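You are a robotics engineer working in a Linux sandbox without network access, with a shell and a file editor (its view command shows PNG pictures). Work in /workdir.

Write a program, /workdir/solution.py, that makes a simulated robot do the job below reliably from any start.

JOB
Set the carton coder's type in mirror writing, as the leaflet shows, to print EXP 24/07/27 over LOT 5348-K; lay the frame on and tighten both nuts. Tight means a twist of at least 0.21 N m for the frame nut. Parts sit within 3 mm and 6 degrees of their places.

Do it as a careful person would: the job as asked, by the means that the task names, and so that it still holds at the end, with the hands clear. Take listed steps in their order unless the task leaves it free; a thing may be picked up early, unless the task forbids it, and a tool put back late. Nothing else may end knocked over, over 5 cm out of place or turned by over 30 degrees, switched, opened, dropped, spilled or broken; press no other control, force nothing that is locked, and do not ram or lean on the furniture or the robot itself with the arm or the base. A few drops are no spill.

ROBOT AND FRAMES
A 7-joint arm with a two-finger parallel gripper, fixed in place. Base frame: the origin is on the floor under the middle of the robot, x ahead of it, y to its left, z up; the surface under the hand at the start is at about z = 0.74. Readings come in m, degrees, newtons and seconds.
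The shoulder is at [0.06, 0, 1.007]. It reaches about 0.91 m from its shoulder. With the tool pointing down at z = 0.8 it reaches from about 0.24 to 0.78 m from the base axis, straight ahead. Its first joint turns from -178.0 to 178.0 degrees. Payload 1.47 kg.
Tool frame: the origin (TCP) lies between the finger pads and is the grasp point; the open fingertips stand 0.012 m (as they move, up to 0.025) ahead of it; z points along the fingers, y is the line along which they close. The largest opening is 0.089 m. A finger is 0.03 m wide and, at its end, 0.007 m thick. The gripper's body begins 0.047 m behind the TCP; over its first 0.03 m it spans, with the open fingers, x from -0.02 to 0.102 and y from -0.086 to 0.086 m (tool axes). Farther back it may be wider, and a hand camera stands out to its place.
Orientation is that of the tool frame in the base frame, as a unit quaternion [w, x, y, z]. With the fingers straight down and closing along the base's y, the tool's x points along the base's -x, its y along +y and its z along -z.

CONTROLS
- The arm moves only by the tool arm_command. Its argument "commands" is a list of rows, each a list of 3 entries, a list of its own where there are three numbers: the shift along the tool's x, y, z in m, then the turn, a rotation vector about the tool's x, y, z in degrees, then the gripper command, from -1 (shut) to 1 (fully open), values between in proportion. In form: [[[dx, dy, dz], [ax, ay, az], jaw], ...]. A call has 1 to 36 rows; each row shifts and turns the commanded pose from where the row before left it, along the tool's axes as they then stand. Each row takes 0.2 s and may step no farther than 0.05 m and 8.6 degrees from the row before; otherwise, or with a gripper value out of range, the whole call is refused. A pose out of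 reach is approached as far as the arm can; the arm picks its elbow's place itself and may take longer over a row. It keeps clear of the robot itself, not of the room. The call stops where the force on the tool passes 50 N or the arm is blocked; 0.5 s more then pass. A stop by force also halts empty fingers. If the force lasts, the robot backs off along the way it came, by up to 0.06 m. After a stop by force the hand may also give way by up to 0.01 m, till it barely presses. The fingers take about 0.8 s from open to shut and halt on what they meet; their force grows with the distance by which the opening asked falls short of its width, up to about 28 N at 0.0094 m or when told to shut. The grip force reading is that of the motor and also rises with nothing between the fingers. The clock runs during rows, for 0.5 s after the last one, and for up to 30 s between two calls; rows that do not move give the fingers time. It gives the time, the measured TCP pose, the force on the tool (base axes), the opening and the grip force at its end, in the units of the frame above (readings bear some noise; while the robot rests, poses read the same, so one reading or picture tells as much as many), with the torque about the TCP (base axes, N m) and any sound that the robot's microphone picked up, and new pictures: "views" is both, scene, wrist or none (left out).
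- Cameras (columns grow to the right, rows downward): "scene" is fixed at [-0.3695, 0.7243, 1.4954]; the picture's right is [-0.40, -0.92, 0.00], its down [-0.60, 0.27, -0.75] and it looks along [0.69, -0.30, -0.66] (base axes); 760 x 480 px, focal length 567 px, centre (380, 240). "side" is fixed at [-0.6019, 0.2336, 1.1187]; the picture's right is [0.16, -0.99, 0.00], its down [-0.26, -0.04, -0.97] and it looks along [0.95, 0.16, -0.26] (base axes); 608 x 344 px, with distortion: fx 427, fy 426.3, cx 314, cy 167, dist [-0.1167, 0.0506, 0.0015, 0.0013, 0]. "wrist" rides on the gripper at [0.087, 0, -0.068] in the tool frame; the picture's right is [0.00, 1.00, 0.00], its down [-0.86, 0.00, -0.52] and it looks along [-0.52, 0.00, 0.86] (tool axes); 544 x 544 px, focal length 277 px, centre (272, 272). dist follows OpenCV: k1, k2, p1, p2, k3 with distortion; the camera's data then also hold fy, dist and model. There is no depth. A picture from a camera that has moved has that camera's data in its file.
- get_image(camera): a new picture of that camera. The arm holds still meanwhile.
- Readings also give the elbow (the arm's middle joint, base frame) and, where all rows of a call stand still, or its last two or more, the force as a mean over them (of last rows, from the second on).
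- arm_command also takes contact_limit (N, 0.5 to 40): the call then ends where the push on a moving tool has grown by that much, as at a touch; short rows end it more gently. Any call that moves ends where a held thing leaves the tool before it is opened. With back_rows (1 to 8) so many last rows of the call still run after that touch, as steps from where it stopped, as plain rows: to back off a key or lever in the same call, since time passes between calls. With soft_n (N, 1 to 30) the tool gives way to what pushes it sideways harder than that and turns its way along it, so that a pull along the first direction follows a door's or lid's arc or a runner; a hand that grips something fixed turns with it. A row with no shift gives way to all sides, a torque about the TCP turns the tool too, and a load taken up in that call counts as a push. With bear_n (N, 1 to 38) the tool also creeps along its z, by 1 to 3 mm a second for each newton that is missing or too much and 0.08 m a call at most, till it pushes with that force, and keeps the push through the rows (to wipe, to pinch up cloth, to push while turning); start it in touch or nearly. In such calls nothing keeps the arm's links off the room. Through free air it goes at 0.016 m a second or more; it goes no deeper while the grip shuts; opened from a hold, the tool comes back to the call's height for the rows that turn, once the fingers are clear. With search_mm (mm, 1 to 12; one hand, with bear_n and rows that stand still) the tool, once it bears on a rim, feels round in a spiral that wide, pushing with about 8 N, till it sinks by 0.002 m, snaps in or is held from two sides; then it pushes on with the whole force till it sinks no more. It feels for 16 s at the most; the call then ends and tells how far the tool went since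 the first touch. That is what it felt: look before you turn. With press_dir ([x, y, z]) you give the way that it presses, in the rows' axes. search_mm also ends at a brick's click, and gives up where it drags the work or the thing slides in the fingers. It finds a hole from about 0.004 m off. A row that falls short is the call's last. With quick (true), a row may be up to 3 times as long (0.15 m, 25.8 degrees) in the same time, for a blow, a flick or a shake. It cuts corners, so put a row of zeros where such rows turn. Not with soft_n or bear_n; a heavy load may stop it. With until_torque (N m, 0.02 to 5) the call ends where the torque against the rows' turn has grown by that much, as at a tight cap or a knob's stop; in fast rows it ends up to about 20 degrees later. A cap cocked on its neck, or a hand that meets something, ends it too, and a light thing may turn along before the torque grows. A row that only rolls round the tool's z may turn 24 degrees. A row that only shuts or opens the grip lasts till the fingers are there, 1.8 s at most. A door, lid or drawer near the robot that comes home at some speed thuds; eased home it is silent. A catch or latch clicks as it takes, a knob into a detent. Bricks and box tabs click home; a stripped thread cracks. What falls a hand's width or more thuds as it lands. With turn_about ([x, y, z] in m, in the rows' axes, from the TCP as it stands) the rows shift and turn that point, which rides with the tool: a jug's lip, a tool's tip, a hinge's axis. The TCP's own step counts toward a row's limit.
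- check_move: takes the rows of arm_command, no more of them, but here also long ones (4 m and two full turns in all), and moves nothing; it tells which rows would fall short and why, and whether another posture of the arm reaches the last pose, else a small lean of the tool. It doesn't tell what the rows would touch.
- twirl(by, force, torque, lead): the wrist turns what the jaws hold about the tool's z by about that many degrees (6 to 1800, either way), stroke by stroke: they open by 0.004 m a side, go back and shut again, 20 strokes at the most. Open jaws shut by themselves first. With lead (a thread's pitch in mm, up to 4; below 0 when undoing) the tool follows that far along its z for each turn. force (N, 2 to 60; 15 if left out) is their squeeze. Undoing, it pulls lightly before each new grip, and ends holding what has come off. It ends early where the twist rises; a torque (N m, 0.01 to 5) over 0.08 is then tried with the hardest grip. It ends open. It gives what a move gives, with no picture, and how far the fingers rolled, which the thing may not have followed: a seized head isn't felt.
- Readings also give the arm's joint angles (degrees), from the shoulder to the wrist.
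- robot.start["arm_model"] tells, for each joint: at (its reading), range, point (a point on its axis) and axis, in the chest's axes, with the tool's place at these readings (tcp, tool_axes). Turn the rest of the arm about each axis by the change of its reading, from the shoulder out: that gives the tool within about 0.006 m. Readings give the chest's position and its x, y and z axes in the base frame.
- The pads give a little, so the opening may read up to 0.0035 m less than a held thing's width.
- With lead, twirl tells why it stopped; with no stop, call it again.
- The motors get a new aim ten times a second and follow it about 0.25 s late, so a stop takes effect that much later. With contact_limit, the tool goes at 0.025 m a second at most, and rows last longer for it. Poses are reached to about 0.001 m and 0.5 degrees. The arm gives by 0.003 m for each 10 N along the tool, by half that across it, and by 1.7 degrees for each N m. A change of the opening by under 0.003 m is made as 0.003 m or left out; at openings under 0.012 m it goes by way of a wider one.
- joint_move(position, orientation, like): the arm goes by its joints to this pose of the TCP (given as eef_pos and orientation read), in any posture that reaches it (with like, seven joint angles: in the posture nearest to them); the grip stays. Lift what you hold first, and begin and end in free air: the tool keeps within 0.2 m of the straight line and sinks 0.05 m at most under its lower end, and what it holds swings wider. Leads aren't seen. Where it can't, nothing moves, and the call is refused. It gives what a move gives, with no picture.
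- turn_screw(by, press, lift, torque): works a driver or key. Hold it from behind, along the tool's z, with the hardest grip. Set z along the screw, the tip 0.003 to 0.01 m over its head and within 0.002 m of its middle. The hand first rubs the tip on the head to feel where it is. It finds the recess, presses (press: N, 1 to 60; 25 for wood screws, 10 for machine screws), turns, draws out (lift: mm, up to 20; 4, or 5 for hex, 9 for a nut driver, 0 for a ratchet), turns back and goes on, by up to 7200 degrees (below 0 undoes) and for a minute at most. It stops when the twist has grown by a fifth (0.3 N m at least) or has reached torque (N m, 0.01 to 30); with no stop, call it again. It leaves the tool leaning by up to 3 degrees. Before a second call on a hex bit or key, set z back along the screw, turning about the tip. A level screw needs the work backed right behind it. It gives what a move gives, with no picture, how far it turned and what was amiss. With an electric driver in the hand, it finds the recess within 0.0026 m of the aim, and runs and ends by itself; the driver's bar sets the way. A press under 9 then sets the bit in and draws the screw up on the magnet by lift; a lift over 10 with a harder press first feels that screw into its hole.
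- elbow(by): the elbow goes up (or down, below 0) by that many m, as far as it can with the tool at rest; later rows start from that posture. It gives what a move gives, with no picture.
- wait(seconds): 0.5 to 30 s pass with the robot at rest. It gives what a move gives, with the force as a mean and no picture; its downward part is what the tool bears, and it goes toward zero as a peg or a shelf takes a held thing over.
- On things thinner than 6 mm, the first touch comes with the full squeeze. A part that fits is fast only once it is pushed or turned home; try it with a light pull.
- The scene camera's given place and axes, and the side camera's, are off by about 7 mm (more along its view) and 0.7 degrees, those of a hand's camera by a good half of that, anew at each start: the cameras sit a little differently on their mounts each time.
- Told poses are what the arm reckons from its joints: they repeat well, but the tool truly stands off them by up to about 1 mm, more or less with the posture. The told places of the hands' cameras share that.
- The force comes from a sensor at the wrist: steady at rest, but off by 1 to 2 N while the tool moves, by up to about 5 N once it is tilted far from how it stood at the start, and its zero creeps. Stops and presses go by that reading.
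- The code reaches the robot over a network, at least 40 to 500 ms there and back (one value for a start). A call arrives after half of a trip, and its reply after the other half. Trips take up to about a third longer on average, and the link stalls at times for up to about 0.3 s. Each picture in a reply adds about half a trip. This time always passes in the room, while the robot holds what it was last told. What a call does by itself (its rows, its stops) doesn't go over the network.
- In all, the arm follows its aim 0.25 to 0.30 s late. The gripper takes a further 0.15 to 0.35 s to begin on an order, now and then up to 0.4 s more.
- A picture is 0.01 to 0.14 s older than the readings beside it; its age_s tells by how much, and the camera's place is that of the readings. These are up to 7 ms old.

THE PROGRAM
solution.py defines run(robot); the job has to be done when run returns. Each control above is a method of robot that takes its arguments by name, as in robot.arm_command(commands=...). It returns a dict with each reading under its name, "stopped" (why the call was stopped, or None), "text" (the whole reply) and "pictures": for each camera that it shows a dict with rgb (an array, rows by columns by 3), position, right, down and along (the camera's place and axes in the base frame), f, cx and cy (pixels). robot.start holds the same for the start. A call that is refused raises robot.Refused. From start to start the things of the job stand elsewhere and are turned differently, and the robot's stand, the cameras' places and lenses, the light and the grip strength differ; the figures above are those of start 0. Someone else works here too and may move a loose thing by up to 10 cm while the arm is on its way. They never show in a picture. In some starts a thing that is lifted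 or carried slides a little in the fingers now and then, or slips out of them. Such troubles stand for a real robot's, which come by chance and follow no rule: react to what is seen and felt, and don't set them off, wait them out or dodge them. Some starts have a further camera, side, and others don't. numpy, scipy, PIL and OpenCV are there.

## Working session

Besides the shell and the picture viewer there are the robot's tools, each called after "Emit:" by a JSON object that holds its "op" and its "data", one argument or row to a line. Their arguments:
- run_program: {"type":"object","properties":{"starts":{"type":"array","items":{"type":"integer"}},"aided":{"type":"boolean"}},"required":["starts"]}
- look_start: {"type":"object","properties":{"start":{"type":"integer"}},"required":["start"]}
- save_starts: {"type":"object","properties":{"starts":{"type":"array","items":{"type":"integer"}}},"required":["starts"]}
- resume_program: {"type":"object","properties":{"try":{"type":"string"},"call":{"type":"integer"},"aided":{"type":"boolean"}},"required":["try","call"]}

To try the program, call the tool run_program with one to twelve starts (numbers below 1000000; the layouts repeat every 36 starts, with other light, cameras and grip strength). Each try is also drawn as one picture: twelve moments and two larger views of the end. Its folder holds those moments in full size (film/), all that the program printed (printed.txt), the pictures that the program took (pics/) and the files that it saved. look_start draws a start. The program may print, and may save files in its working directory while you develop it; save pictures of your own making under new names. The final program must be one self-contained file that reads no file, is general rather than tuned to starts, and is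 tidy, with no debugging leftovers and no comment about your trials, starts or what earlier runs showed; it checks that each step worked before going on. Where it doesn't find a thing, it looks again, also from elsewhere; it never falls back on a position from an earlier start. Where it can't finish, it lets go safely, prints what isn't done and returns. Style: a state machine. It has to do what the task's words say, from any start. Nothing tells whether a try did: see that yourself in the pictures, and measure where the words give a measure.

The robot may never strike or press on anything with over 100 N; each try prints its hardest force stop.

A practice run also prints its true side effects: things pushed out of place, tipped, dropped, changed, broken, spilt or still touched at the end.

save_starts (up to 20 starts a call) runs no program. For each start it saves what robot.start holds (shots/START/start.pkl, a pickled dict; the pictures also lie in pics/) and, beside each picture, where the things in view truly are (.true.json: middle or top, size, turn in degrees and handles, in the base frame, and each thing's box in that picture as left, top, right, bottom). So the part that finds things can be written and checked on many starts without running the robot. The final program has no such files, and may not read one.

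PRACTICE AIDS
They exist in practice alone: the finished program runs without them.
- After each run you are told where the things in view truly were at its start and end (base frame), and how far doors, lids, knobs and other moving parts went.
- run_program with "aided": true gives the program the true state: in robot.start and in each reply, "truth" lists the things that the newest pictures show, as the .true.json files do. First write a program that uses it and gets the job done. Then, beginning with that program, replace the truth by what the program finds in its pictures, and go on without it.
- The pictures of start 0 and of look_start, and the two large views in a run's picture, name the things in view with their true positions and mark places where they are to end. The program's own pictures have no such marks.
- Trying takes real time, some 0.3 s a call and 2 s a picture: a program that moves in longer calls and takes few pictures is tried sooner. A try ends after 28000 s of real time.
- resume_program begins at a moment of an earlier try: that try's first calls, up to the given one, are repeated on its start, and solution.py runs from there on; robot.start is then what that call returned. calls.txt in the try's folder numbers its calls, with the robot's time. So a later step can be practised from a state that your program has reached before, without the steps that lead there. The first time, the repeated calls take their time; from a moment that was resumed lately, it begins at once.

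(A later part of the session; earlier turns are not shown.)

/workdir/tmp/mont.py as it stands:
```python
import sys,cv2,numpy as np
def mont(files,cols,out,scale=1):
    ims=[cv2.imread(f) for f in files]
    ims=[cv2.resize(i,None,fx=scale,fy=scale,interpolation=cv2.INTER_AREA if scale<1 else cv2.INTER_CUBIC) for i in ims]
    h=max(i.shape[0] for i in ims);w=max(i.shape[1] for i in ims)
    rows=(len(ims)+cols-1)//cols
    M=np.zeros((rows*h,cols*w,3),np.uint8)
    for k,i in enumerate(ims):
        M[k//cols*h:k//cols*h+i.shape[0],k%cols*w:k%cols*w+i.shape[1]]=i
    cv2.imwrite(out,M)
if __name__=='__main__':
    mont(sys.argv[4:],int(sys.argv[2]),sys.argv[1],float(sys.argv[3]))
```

View /workdir/tmp/m1.png

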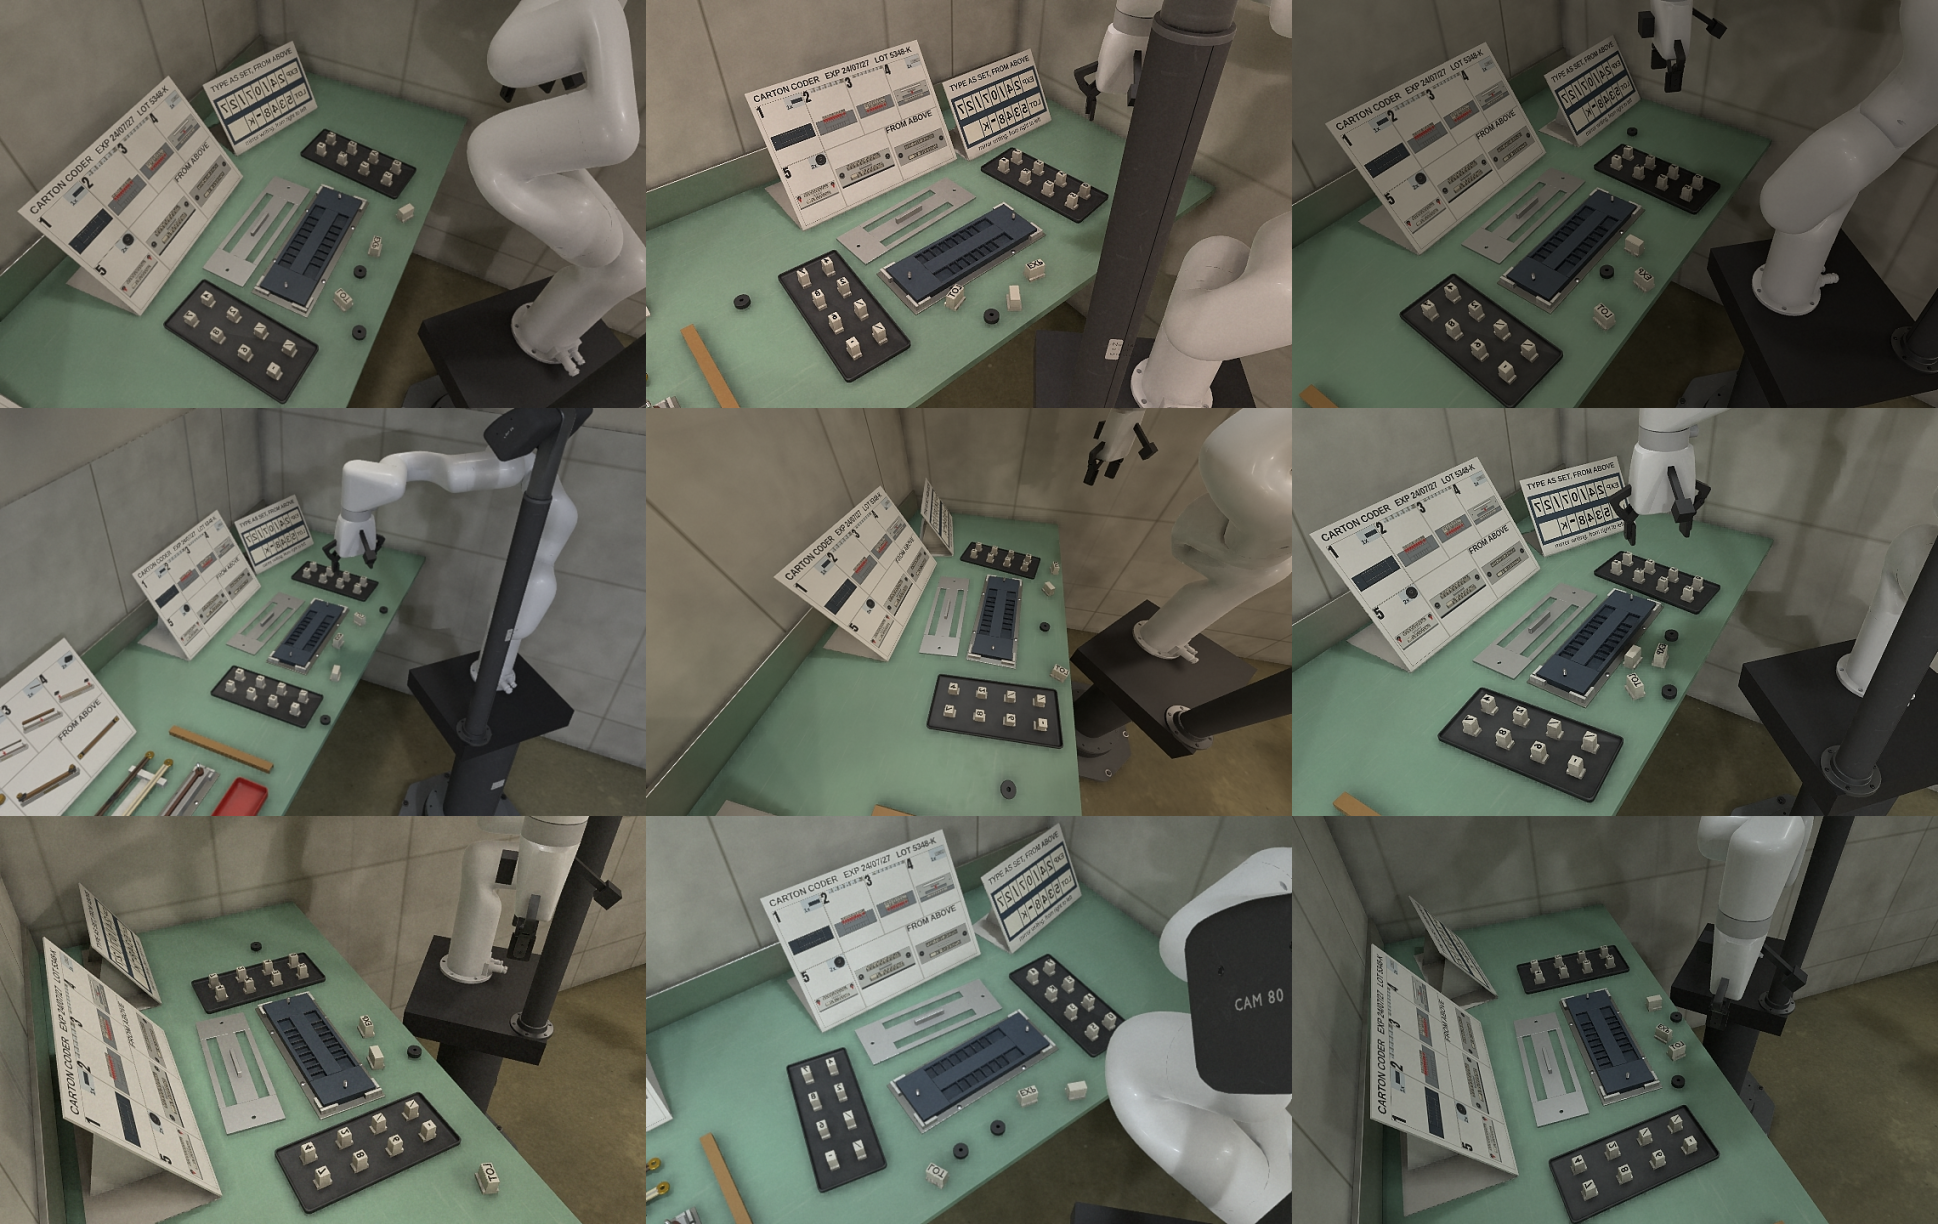

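View /workdir/tmp/m2.png

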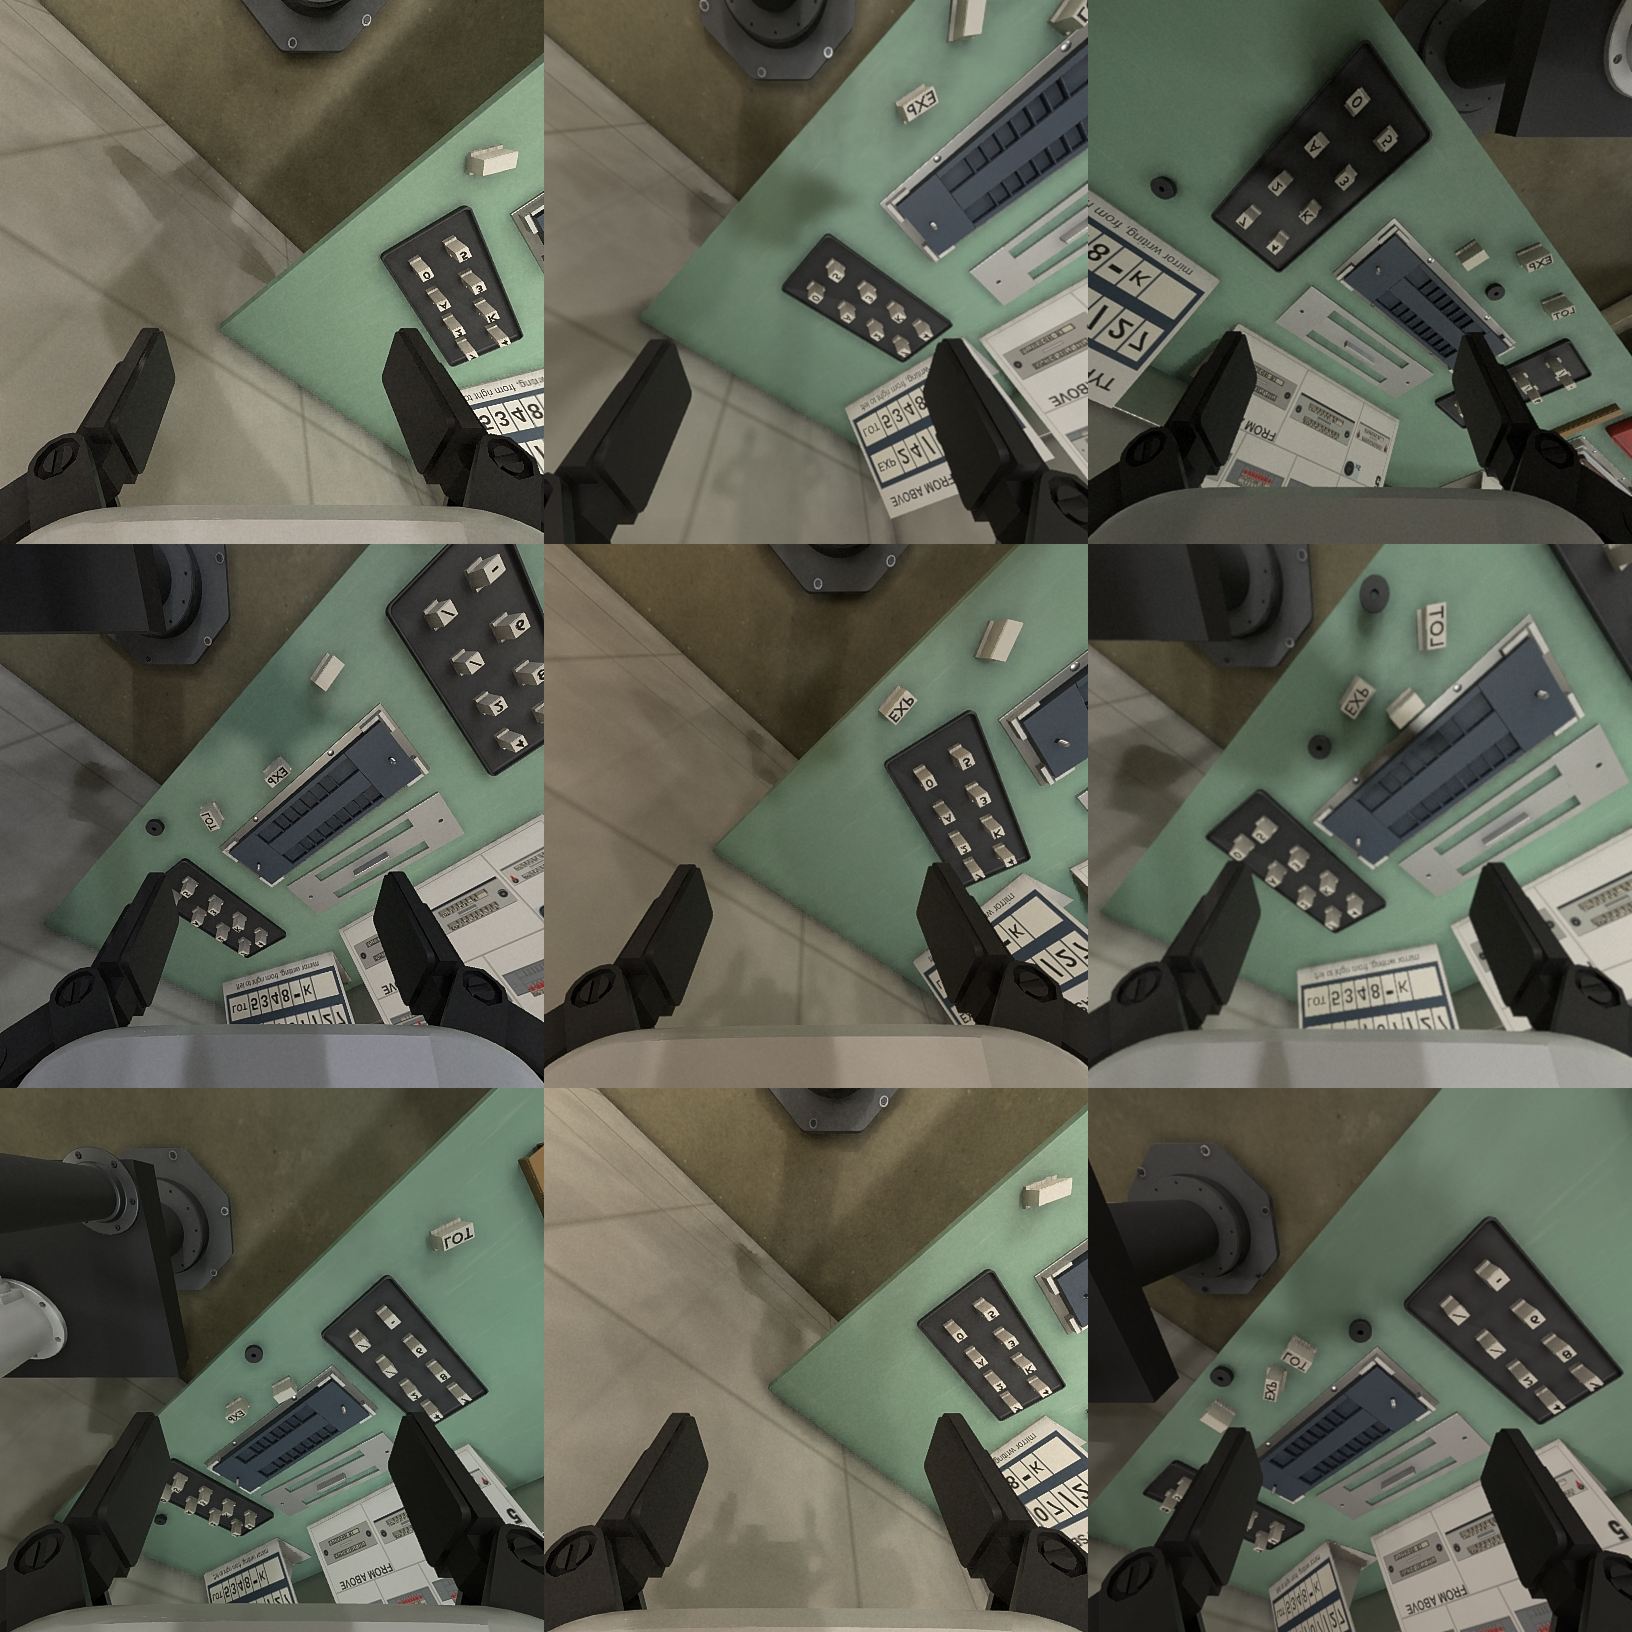

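```bash
cd /workdir; python3 -c "
import pickle,json,numpy as np
for s in range(0,36,5):
    t=json.load(open(f'shots/{s}/pics/000_scene.true.json'))['things']
    print(s)
    for x in t: print('   ',x['name'],x['centre'],x['yaw'],x['tilt'])
" | head -70; python3 -c "
import scipy,cv2,numpy,PIL;print(scipy.__version__,cv2.__version__,numpy.__version__,PIL.__version__)"; fc-list | head; python3 -c "import matplotlib"
```

```text
0
    expiry word type block [0.356, 0.256, 0.757] 60.0 0
    figure two type block [0.626, 0.277, 0.761] -38.0 0
    figure four type block [0.626, 0.36, 0.761] -38.0 0
    slash type block [0.168, 0.649, 0.761] -59.0 0
    figure nought type block [0.545, 0.172, 0.761] -38.0 0
    figure seven type block [0.254, 0.76, 0.761] -59.0 0
    slash type block [0.112, 0.614, 0.761] -59.0 0
    figure two type block [0.224, 0.683, 0.761] -59.0 0
    figure seven type block [0.666, 0.329, 0.761] -38.0 0
    lot word type block [0.318, 0.381, 0.757] 167.0 0
    figure five type block [0.505, 0.203, 0.761] -38.0 0
    figure three type block [0.546, 0.255, 0.761] -38.0 0
    figure four type block [0.281, 0.718, 0.761] -59.0 0
    figure eight type block [0.198, 0.726, 0.761] -59.0 0
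    dash type block [0.085, 0.657, 0.761] -59.0 0
    letter k type block [0.586, 0.307, 0.761] -38.0 0
5
    expiry word type block [0.43, 0.025, 0.757] -37.0 0
    figure two type block [0.629, 0.15, 0.761] -55.0 0
    figure four type block [0.655, 0.229, 0.761] -55.0 0
    slash type block [0.157, 0.463, 0.761] -41.0 0
    figure nought type block [0.521, 0.075, 0.761] -55.0 0
    figure seven type block [0.206, 0.596, 0.761] -41.0 0
    slash type block [0.114, 0.413, 0.761] -41.0 0
    figure two type block [0.2, 0.513, 0.761] -41.0 0
    figure seven type block [0.684, 0.188, 0.761] -55.0 0
    lot word type block [0.137, 0.321, 0.757] -157.0 0
    figure five type block [0.492, 0.116, 0.761] -55.0 0
    figure three type block [0.547, 0.153, 0.761] -55.0 0
    figure four type block [0.244, 0.563, 0.761] -41.0 0
    figure eight type block [0.163, 0.546, 0.761] -41.0 0
    dash type block [0.076, 0.446, 0.761] -41.0 0
    letter k type block [0.601, 0.191, 0.761] -55.0 0
10
    expiry word type block [0.178, 0.373, 0.757] 19.0 0
    figure two type block [0.587, 0.318, 0.761] -29.0 0
    figure four type block [0.576, 0.4, 0.761] -29.0 0
    slash type block [0.103, 0.676, 0.761] -59.0 0
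    figure nought type block [0.523, 0.203, 0.761] -29.0 0
    figure seven type block [0.191, 0.786, 0.761] -59.0 0
    slash type block [0.046, 0.642, 0.761] -59.0 0
    figure two type block [0.16, 0.71, 0.761] -59.0 0
    figure seven type block [0.619, 0.376, 0.761] -29.0 0
    lot word type block [0.317, 0.247, 0.757] 12.0 0
    figure five type block [0.479, 0.227, 0.761] -29.0 0
    figure three type block [0.511, 0.285, 0.761] -29.0 0
    figure four type block [0.216, 0.743, 0.761] -59.0 0
    figure eight type block [0.134, 0.753, 0.761] -59.0 0
    dash type block [0.021, 0.686, 0.761] -59.0 0
    letter k type block [0.543, 0.343, 0.761] -29.0 0
15
    expiry word type block [0.301, 0.245, 0.757] -12.0 0
    figure two type block [0.536, 0.21, 0.761] -62.0 0
    figure four type block [0.571, 0.285, 0.761] -62.0 0
    slash type block [0.094, 0.603, 0.761] -39.0 0
    figure nought type block [0.419, 0.149, 0.761] -62.0 0
    figure seven type block [0.138, 0.737, 0.761] -39.0 0
    slash type block [0.052, 0.552, 0.761] -39.0 0
    figure two type block [0.135, 0.654, 0.761] -39.0 0
    figure seven type block [0.594, 0.241, 0.761] -62.0 0
    lot word type block [0.159, 0.388, 0.757] 5.0 0
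    figure five type block [0.396, 0.193, 0.761] -62.0 0
    figure three type block [0.454, 0.224, 0.761] -62.0 0
    figure four type block [0.177, 0.705, 0.761] -39.0 0
    figure eight type block [0.097, 0.686, 0.761] -39.0 0
    dash type block [0.013, 0.583, 0.761] -39.0 0
    letter k type block [0.512, 0.254, 0.761] -62.0 0
20
    expiry word type block [0.331, 0.274, 0.757] 102.0 0
1.16.1 4.12.0 2.3.5 12.3.0bash: fc-list: command not found
Traceback (most recent call last):
  File "<string>", line 1, in <module>
    import matplotlib
ModuleNotFoundError: No module named 'matplotlib'
```

Emit:
{"op": "look_start", "data": {
  "start": 6
}}

```text
clock: 0.0
eef_pos: [0.2523, 0.3764, 1.0119]
orientation: [0.0, 0.0, 1.0, 0.0]
force: [0.0, 0.0, 0.0]
wrist_torque: [0.0, 0.0, 0.0]
width: 0.0888
grip_force: 0.0
joint angles: [62.8, -10.4, 0.1, 120.7, 0.0, 69.8, -117.0]
elbow: [0.0589, -0.0011, 1.3048]
chest position: [-0.0001, 0.0001, 1.007]
chest axes: [[1.0, 0.0, 0.0], [0.0, 1.0, 0.0], [0.0, 0.0, 1.0]]
pictures: runs/003_start6/pics/000_scene.png, runs/003_start6/pics/000_wrist.png, runs/003_start6/pics/000_side.png
```

```bash
cd /workdir; cat > tmp/bp.py <<'E'
import pickle,numpy as np
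d=pickle.load(open('shots/0/start.pkl','rb'))
def bp(p,u,v,z):
    r=p['along']+(u-p['cx'])/p['f']*p['right']+(v-p['cy'])/p['f']*p['down']
    return (p['position']+r*(z-p['position'][2])/r[2]).round(3)
p=d['pictures']['scene']
for n,u,v,z in [('studL',313,300,.765),('studR',372,209,.765),('frameL',218,285,.742),('frameR',298,203,.742),('nut1',397,311,.752),('nut2',385,414,.752),('blank',414,283,.773),('leaf bl',160,313,.74),('leaf br',270,181,.74),('card bl',308,170,.74),('card br',332,108,.74),('tab corner',516,128,.74),('edge',372,478,.74)]:
    print(n,bp(p,u,v,z))
E
python3 tmp/bp.py
```

```text
studL [0.296 0.559 0.765]
studR [0.491 0.364 0.765]
frameL [0.424 0.703 0.742]
frameR [0.603 0.492 0.742]
nut1 [0.224 0.431 0.752]
nut2 [0.049 0.532 0.752]
blank [0.255 0.383 0.773]
leaf bl [0.398 0.81  0.74 ]
leaf br [0.711 0.525 0.74 ]
card bl [0.718 0.431 0.74 ]
card br [0.979 0.275 0.74 ]
tab corner [ 0.684 -0.128  0.74 ]
edge [-0.027  0.586  0.74 ]
```

```bash
cd /workdir; cat > tmp/lib0.py <<'E'
import numpy as np, cv2, pickle
from scipy.spatial.transform import Rotation as Rot

def quat_R(q):
    return Rot.from_quat([q[1],q[2],q[3],q[0]]).as_matrix()
def R_quat(R):
    q=Rot.from_matrix(R).as_quat(); return [float(q[3]),float(q[0]),float(q[1]),float(q[2])]
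def down(yaw,tilt=0.0):
    """tool x along heading yaw (deg), z down; tilt about tool y"""
    a=np.radians(yaw); x=np.array([np.cos(a),np.sin(a),0]); z=np.array([0,0,-1.]); y=np.cross(z,x)
    return np.c_[x,y,z]@Rot.from_rotvec([0,np.radians(tilt),0]).as_matrix()
class Arm:
    def __init__(s,robot):
        s.r=robot; s.jaw=1.0; s.take(robot.start); s.n=0; s.log=[]
    def take(s,o):
        s.o=o; s.p=np.array(o['eef_pos']); s.R=quat_R(o['orientation']); return o
    def rows(s,way,step=0.04,turn=8.0,jaw=None):
        p,R=s.p,s.R; rows=[]
        for w in way:
            q,Q=np.array(w[0],float),w[1]
            rv=Rot.from_matrix(R.T@Q).as_rotvec()
            n=max(1,int(np.ceil(max(np.linalg.norm(q-p)/step,np.degrees(np.linalg.norm(rv))/turn))))
            for i in range(n):
                Ri=R@Rot.from_rotvec(rv*i/n).as_matrix()
                rows.append([(Ri.T@(q-p)/n).tolist(),np.degrees(rv/n).tolist(),s.jaw if jaw is None else jaw])
            p,R=q,Q
        return rows
    def go(s,p,R,step=0.04,jaw=None,hold=0,**kw):
        if jaw is not None: s.jaw=jaw
        rows=s.rows([(p,R)],step)+[[[0,0,0],[0,0,0],s.jaw]]*hold
        while rows:
            k=dict(kw)
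            if len(rows)>36: k.pop('views',None)
            o=s.take(s.r.arm_command(commands=rows[:36],**k)); rows=rows[36:]
            if o['stopped']: print('STOP',o['stopped']); break
        e=s.p-p; 
        print('go',np.round(p,4),'err mm',np.round(e*1e3,1),'rot',np.round(np.degrees(Rot.from_matrix(R.T@s.R).as_rotvec()),2),o['joint angles'],'F',o['force'],'w',o['width'],'t',o['clock'])
        return o
    def joint(s,p,R,like=None):
        kw={} if like is None else {'like':list(map(float,like))}
        o=s.take(s.r.joint_move(position=list(map(float,p)),orientation=R_quat(R),**kw))
        print('joint',np.round(p,4),'err mm',np.round((s.p-p)*1e3,1),o['joint angles'],'t',o['clock']); return o
    def snap(s,name):
        o=s.r.get_image(camera='wrist'); pic=o['pictures']['wrist']
        pickle.dump(dict(pic=pic,p=s.p,R=s.R,o={k:v for k,v in o.items() if k!='pictures'}),open(name+'.pkl','wb'))
        return pic
E
cat tmp/lib0.py > solution.py; cat >> solution.py <<'E'

def run(robot):
    a=Arm(robot)
    print(robot.start.get('truth'))
    C=np.array([0.393,0.461,0]); U=np.array([.7071,-.7071,0]); V=np.array([.7071,.7071,0])
    def W(u,v,z): return C+u*U+v*V+[0,0,z]
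    CAM=np.array([0.087,0,-0.068])
    def cam(pos,yaw,tilt,name):
        R=down(yaw,tilt); a.go(pos-R@CAM,R,hold=2); a.snap(name)
    o=a.joint(W(0,-0.05,1.0),down(-135),like=[50,0,0,100,0,80,-170]); print(o['text'])
    a.snap('a0')
    a.joint(W(0,-0.05,1.0),down(45),like=[50,0,0,100,0,80,0])
    a.snap('a1')
    cam(W(0,0,1.05),45,31,'a2')
    cam(W(0,0,0.93),45,31,'a3')
    cam(W(-0.08,0,0.88),45,15,'a4')
    cam(W(0.08,0,0.88),45,15,'a5')
    cam(W(0.0,0.1,0.93),45,15,'a6')
    cam(W(-0.3,0,0.93),45,15,'a7')
    cam(W(0.27,0,0.93),45,15,'a8')
    a.go(W(0,-0.05,1.0),down(45))
    a.joint(W(0,-0.05,1.0),down(-135),like=[50,0,0,100,0,80,-170])
    cam(W(0.0,0.1,1.05),-135,0,'a9')
    cam(W(0.05,0.12,1.0),-135,-10,'a10')
    cam(W(-0.08,0.12,1.0),-135,-10,'a11')
    cam(W(0.25,0.08,0.98),-135,0,'a12')
    print(a.o['text'])
E
```

```text
(no output)
```

Emit:
{"op": "run_program", "data": {
  "starts": [0],
  "aided": true
}}

```text
start 0: the program ran to its end; ended at 36 s after 28 calls; force stops 0; side effects: none; picture: runs/004_start0/film.png
truly, at the start (base frame, m): expiry word type block middle [0.356, 0.256, 0.757], turned 60.0 degrees; figure two type block middle [0.626, 0.277, 0.761], turned -38.0 degrees; figure four type block middle [0.626, 0.36, 0.761], turned -38.0 degrees; slash type block middle [0.168, 0.649, 0.761], turned -59.0 degrees; figure nought type block middle [0.545, 0.172, 0.761], turned -38.0 degrees; figure seven type block middle [0.254, 0.76, 0.761], turned -59.0 degrees; slash type block middle [0.112, 0.614, 0.761], turned -59.0 degrees; figure two type block middle [0.224, 0.683, 0.761], turned -59.0 degrees; figure seven type block middle [0.666, 0.329, 0.761], turned -38.0 degrees; lot word type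 block middle [0.318, 0.381, 0.757], turned 167.0 degrees; figure five type block middle [0.505, 0.203, 0.761], turned -38.0 degrees; figure three type block middle [0.546, 0.255, 0.761], turned -38.0 degrees; figure four type block middle [0.281, 0.718, 0.761], turned -59.0 degrees; figure eight type block middle [0.198, 0.726, 0.761], turned -59.0 degrees; dash type block middle [0.085, 0.657, 0.761], turned -59.0 degrees; letter k type block middle [0.586, 0.307, 0.761], turned -38.0 degrees
truly, at the end (base frame, m): expiry word type block middle [0.356, 0.256, 0.757], turned 60.0 degrees; figure two type block middle [0.626, 0.277, 0.761], turned -38.0 degrees; figure four type block middle [0.626, 0.36, 0.761], turned -38.0 degrees; slash type block middle [0.168, 0.649, 0.761], turned -59.0 degrees; figure nought type block middle [0.545, 0.172, 0.761], turned -38.0 degrees; figure seven type block middle [0.254, 0.76, 0.761], turned -59.0 degrees; slash type block middle [0.112, 0.614, 0.761], turned -59.0 degrees; figure two type block middle [0.224, 0.683, 0.761], turned -59.0 degrees; figure seven type block middle [0.666, 0.329, 0.761], turned -38.0 degrees; lot word type block middle [0.318, 0.381, 0.757], turned 167.0 degrees; figure five type block middle [0.505, 0.203, 0.761], turned -38.0 degrees; figure three type block middle [0.546, 0.255, 0.761], turned -38.0 degrees; figure four type block middle [0.281, 0.718, 0.761], turned -59.0 degrees; figure eight type block middle [0.198, 0.726, 0.761], turned -59.0 degrees; dash type block middle [0.085, 0.657, 0.761], turned -59.0 degrees; letter k type block middle [0.586, 0.307, 0.761], turned -38.0 degrees
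r mm [-0.1 -0.2 -0.3] rot [-0.03  0.38 -0.09] [55.8, -2.8, -1.1, 136.4, -18.5, 16.1, 26.0] F [-0.3, 0.0, -0.1] w 0.0887 t 8.5
go [0.365  0.433  0.8269] err mm [-0.4  0.5  0.3] rot [ 0.02 -0.22  0.12] [64.9, 15.1, -16.2, 136.0, -50.8, -1.8, 56.7] F [0.0, -0.2, 0.0] w 0.0887 t 10.3
go [0.2895 0.4706 0.7918] err mm [-0.4 -0.3 -0.3] rot [ 0.19 -0.13 -0.04] [53.4, 19.9, 10.2, 128.7, -24.4, 18.9, 39.6] F [-0.1, -0.2, -0.1] w 0.0887 t 12.1
go [0.4026 0.3575 0.7918] err mm [ 0.3 -0.2  0.3] rot [ 0.1   0.08 -0.05] [30.4, 15.8, 14.2, 136.3, -14.3, 13.7, 11.9] F [-0.2, 0.2, -0.1] w 0.0887 t 14.3
go [0.4167 0.4847 0.8418] err mm [-0.2  0.7  0.2] rot [-0.3   0.16 -0.1 ] [41.0, 25.5, 14.0, 110.5, -16.7, 30.6, 21.3] F [0.1, -0.4, 0.3] w 0.0887 t 16.4
go [0.1339 0.6262 0.8418] err mm [0.6 0.  0.3] rot [ 0.14 -0.12  0.32] [72.9, 32.2, 14.8, 98.3, -26.5, 41.6, 58.6] F [0.2, -0.3, -0.1] w 0.0887 t 19.2
go [0.5369 0.2231 0.8418] err mm [1.3 0.6 1.3] rot [-0.21 -0.05 -0.09] [15.0, 13.3, 9.2, 127.6, 7.5, 25.3, -27.8] F [-0.2, 0.0, -0.1] w 0.0887 t 23.5
go [0.3576 0.4256 1.    ] err mm [-0.2 -0.2  0.7] rot [-0.13  0.32  0.33] [35.5, 8.6, 21.0, 101.6, -3.4, 70.1, 12.8] F [0.2, -0.1, -0.5] w 0.0887 t 25.9
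joint [0.3576 0.4256 1.    ] err mm [-0.   0.2 -0.2] [48.3, 8.5, 7.3, 101.2, -1.1, 70.3, -169.2] t 30.3
go [0.5252 0.5932 0.982 ] err mm [-49.9 -50.    4.8] rot [ 0.04 -0.11 -0.03] [51.7, 57.7, 3.7, 26.2, -3.1, 96.2, -171.6] F [0.4, -0.1, 0.8] w 0.0887 t 32.2
go [0.5821 0.5794 0.9481] err mm [-98.3 -34.8  34.6] rot [ 0.14  9.07 -0.04] [51.4, 59.3, 3.6, 24.0, -3.4, 95.8, -172.1] F [0.0, 0.3, 0.1] w 0.0887 t 33.4
go [0.4902 0.6714 0.9481] err mm [  -8.  -123.7   33.3] rot [-0.14  8.83 -0.02] [51.7, 60.0, 3.6, 23.1, -3.2, 95.8, -171.9] F [-0.3, 0.0, -0.2] w 0.0887 t 34.4
go [0.6879 0.4023 0.912 ] err mm [-138.6   95.3   46.3] rot [ 0.02 -1.23  0.08] [42.7, 67.0, 23.4, 14.9, -21.8, 98.0, -176.2] F [0.0, -0.4, 0.0] w 0.0887 t 36.2
clock: 36.2
eef_pos: [0.5493, 0.4976, 0.9583]
orientation: [0.01, -0.382, 0.924, 0.004]
force: [0.0, -0.4, 0.0]
wrist_torque: [0.07, 0.0, 0.0]
width: 0.0887
grip_force: 0.0
joint angles: [42.7, 67.0, 23.4, 14.9, -21.8, 98.0, -176.2]
elbow: [0.2579, 0.2111, 1.0769]
out of reach, approached as far as the arm can: row 3 (row 3: joint 7 at its end (1 is at the shoulder); short by 0.026 m and 0.0 degrees)
joints allow a turn about the tool's z of: [350.0, 0.0]
chest position: [-0.0, -0.0001, 1.0071]
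chest axes: [[1.0, 0.0, 0.0], [0.0, 1.0, 0.0], [0.0, 0.0, 1.0]]
```

```bash
cd /workdir; ls runs/004_start0 runs/004_start0/pics; cat runs/004_start0/printed.txt | cut -c1-250; cat runs/004_start0/calls.txt | cut -c1-200 | head; python3 tmp/mont.py tmp/m1.png 3 1.2 $(ls runs/004_start0/pics/*wrist.png | tail -13 | head -9)
```

```text
runs/004_start0:
a0.pkl
a1.pkl
a10.pkl
a11.pkl
a12.pkl
a2.pkl
a3.pkl
a4.pkl
a5.pkl
a6.pkl
a7.pkl
a8.pkl
a9.pkl
calls.txt
film
film.png
pics
printed.txt
solution.py

runs/004_start0/pics:
000_scene.json
000_scene.png
000_side.json
000_side.png
000_wrist.json
000_wrist.png
002_wrist.json
002_wrist.png
005_wrist.json
005_wrist.png
007_wrist.json
007_wrist.png
009_wrist.json
009_wrist.png
012_wrist.json
012_wrist.png
014_wrist.json
014_wrist.png
016_wrist.json
016_wrist.png
019_wrist.json
019_wrist.png
021_wrist.json
021_wrist.png
027_wrist.json
027_wrist.png
029_wrist.json
029_wrist.png
031_wrist.json
031_wrist.png
033_wrist.json
033_wrist.png
[{'name': 'expiry word type block', 'centre': [0.356, 0.256, 0.757], 'size': [0.034, 0.026, 0.033], 'yaw': 60.0, 'tilt': 0, 'foot_top_z': [0.74, 0.773]}, {'name': 'figure two type block', 'centre': [0.626, 0.277, 0.761], 'size': [0.015, 0.026, 0.033]
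joint [0.3576 0.4256 1.    ] err mm [ 0.1 -0.   0.2] [50.9, 8.4, 4.3, 101.3, -0.5, 70.3, -169.8] t 1.9
clock: 1.9
eef_pos: [0.3577, 0.4256, 1.0002]
orientation: [-0.001, -0.384, 0.923, 0.002]
force: [0.0, -0.2, -0.3]
wrist_torque: [0.05, 0.0, -0.01]
width: 0.0887
grip_force: 0.0
joint angles: [50.9, 8.4, 4.3, 101.3, -0.5, 70.3, -169.8]
elbow: [0.1171, 0.0762, 1.289]
chest position: [-0.0, -0.0001, 1.0071]
chest axes: [[1.0, 0.0, 0.0], [0.0, 1.0, 0.0], [0.0, 0.0, 1.0]]
joint [0.3576 0.4256 1.    ] err mm [-0.  -0.   0.1] [56.9, 8.5, -2.0, 101.1, 0.2, 70.6, 9.9] t 6.4
go [0.365  0.433  0.9469] err mm [-0.1 -0.2 -0.3] rot [-0.03  0.38 -0.09] [55.8, -2.8, -1.1, 136.4, -18.5, 16.1, 26.0] F [-0.3, 0.0, -0.1] w 0.0887 t 8.5
go [0.365  0.433  0.8269] err mm [-0.4  0.5  0.3] rot [ 0.02 -0.22  0.12] [64.9, 15.1, -16.2, 136.0, -50.8, -1.8, 56.7] F [0.0, -0.2, 0.0] w 0.0887 t 10.3
go [0.2895 0.4706 0.7918] err mm [-0.4 -0.3 -0.3] rot [ 0.19 -0.13 -0.04] [53.4, 19.9, 10.2, 128.7, -24.4, 18.9, 39.6] F [-0.1, -0.2, -0.1] w 0.0887 t 12.1
go [0.4026 0.3575 0.7918] err mm [ 0.3 -0.2  0.3] rot [ 0.1   0.08 -0.05] [30.4, 15.8, 14.2, 136.3, -14.3, 13.7, 11.9] F [-0.2, 0.2, -0.1] w 0.0887 t 14.3
go [0.4167 0.4847 0.8418] err mm [-0.2  0.7  0.2] rot [-0.3   0.16 -0.1 ] [41.0, 25.5, 14.0, 110.5, -16.7, 30.6, 21.3] F [0.1, -0.4, 0.3] w 0.0887 t 16.4
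go [0.1339 0.6262 0.8418] err mm [0.6 0.  0.3] rot [ 0.14 -0.12  0.32] [72.9, 32.2, 14.8, 98.3, -26.5, 41.6, 58.6] F [0.2, -0.3, -0.1] w 0.0887 t 19.2
go [0.5369 0.2231 0.8418] err mm [1.3 0.6 1.3] rot [-0.21 -0.05 -0.09] [15.0, 13.3, 9.2, 127.6, 7.5, 25.3, -27.8] F [-0.2, 0.0, -0.1] w 0.0887 t 23.5
go [0.3576 0.4256 1.    ] err mm [-0.2 -0.2  0.7] rot [-0.13  0.32  0.33] [35.5, 8.6, 21.0, 101.6, -3.4, 70.1, 12.8] F [0.2, -0.1, -0.5] w 0.0887 t 25.9
joint [0.3576 0.4256 1.    ] err mm [-0.   0.2 -0.2] [48.3, 8.5, 7.3, 101.2, -1.1, 70.3, -169.2] t 30.3
go [0.5252 0.5932 0.982 ] err mm [-49.9 -50.    4.8] rot [ 0.04 -0.11 -0.03] [51.7, 57.7, 3.7, 26.2, -3.1, 96.2, -171.6] F [0.4, -0.1, 0.8] w 0.0887 t 32.2
go [0.5821 0.5794 0.9481] err mm [-98.3 -34.8  34.6] rot [ 0.14  9.07 -0.04] [51.4, 59.3, 3.6, 24.0, -3.4, 95.8, -172.1] F [0.0, 0.3, 0.1] w 0.0887 t 33.4
go [0.4902 0.6714 0.9481] err mm [  -8.  -123.7   33.3] rot [-0.14  8.83 -0.02] [51.7, 60.0, 3.6, 23.1, -3.2, 95.8, -171.9] F [-0.3, 0.0, -0.2] w 0.0887 t 34.4
go [0.6879 0.4023 0.912 ] err mm [-138.6   95.3   46.3] rot [ 0.02 -1.23  0.08] [42.7, 67.0, 23.4, 14.9, -21.8, 98.0, -176.2] F [0.0, -0.4, 0.0] w 0.0887 t 36.2
clock: 36.2
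eef_pos: [0.5493, 0.4976, 0.9583]
orientation: [0.01, -0.382, 0.924, 0.004]
force: [0.0, -0.4, 0.0]
wrist_torque: [0.07, 0.0, 0.0]
width: 0.0887
grip_force: 0.0
joint angles: [42.7, 67.0, 23.4, 14.9, -21.8, 98.0, -176.2]
elbow: [0.2579, 0.2111, 1.0769]
out of reach, approached as far as the arm can: row 3 (row 3: joint 7 at its end (1 is at the shoulder); short by 0.026 m and 0.0 degrees)
joints allow a turn about the tool's z of: [350.0, 0.0]
chest position: [-0.0, -0.0001, 1.0071]
chest axes: [[1.0, 0.0, 0.0], [0.0, 1.0, 0.0], [0.0, 0.0, 1.0]]
1 1.9 s joint_move
2 2.0 s get_image
3 6.4 s joint_move
4 6.5 s get_image
5 8.5 s arm_command
6 8.6 s get_image
7 10.3 s arm_command
8 10.4 s get_image
9 12.1 s arm_command
10 12.2 s get_image
```

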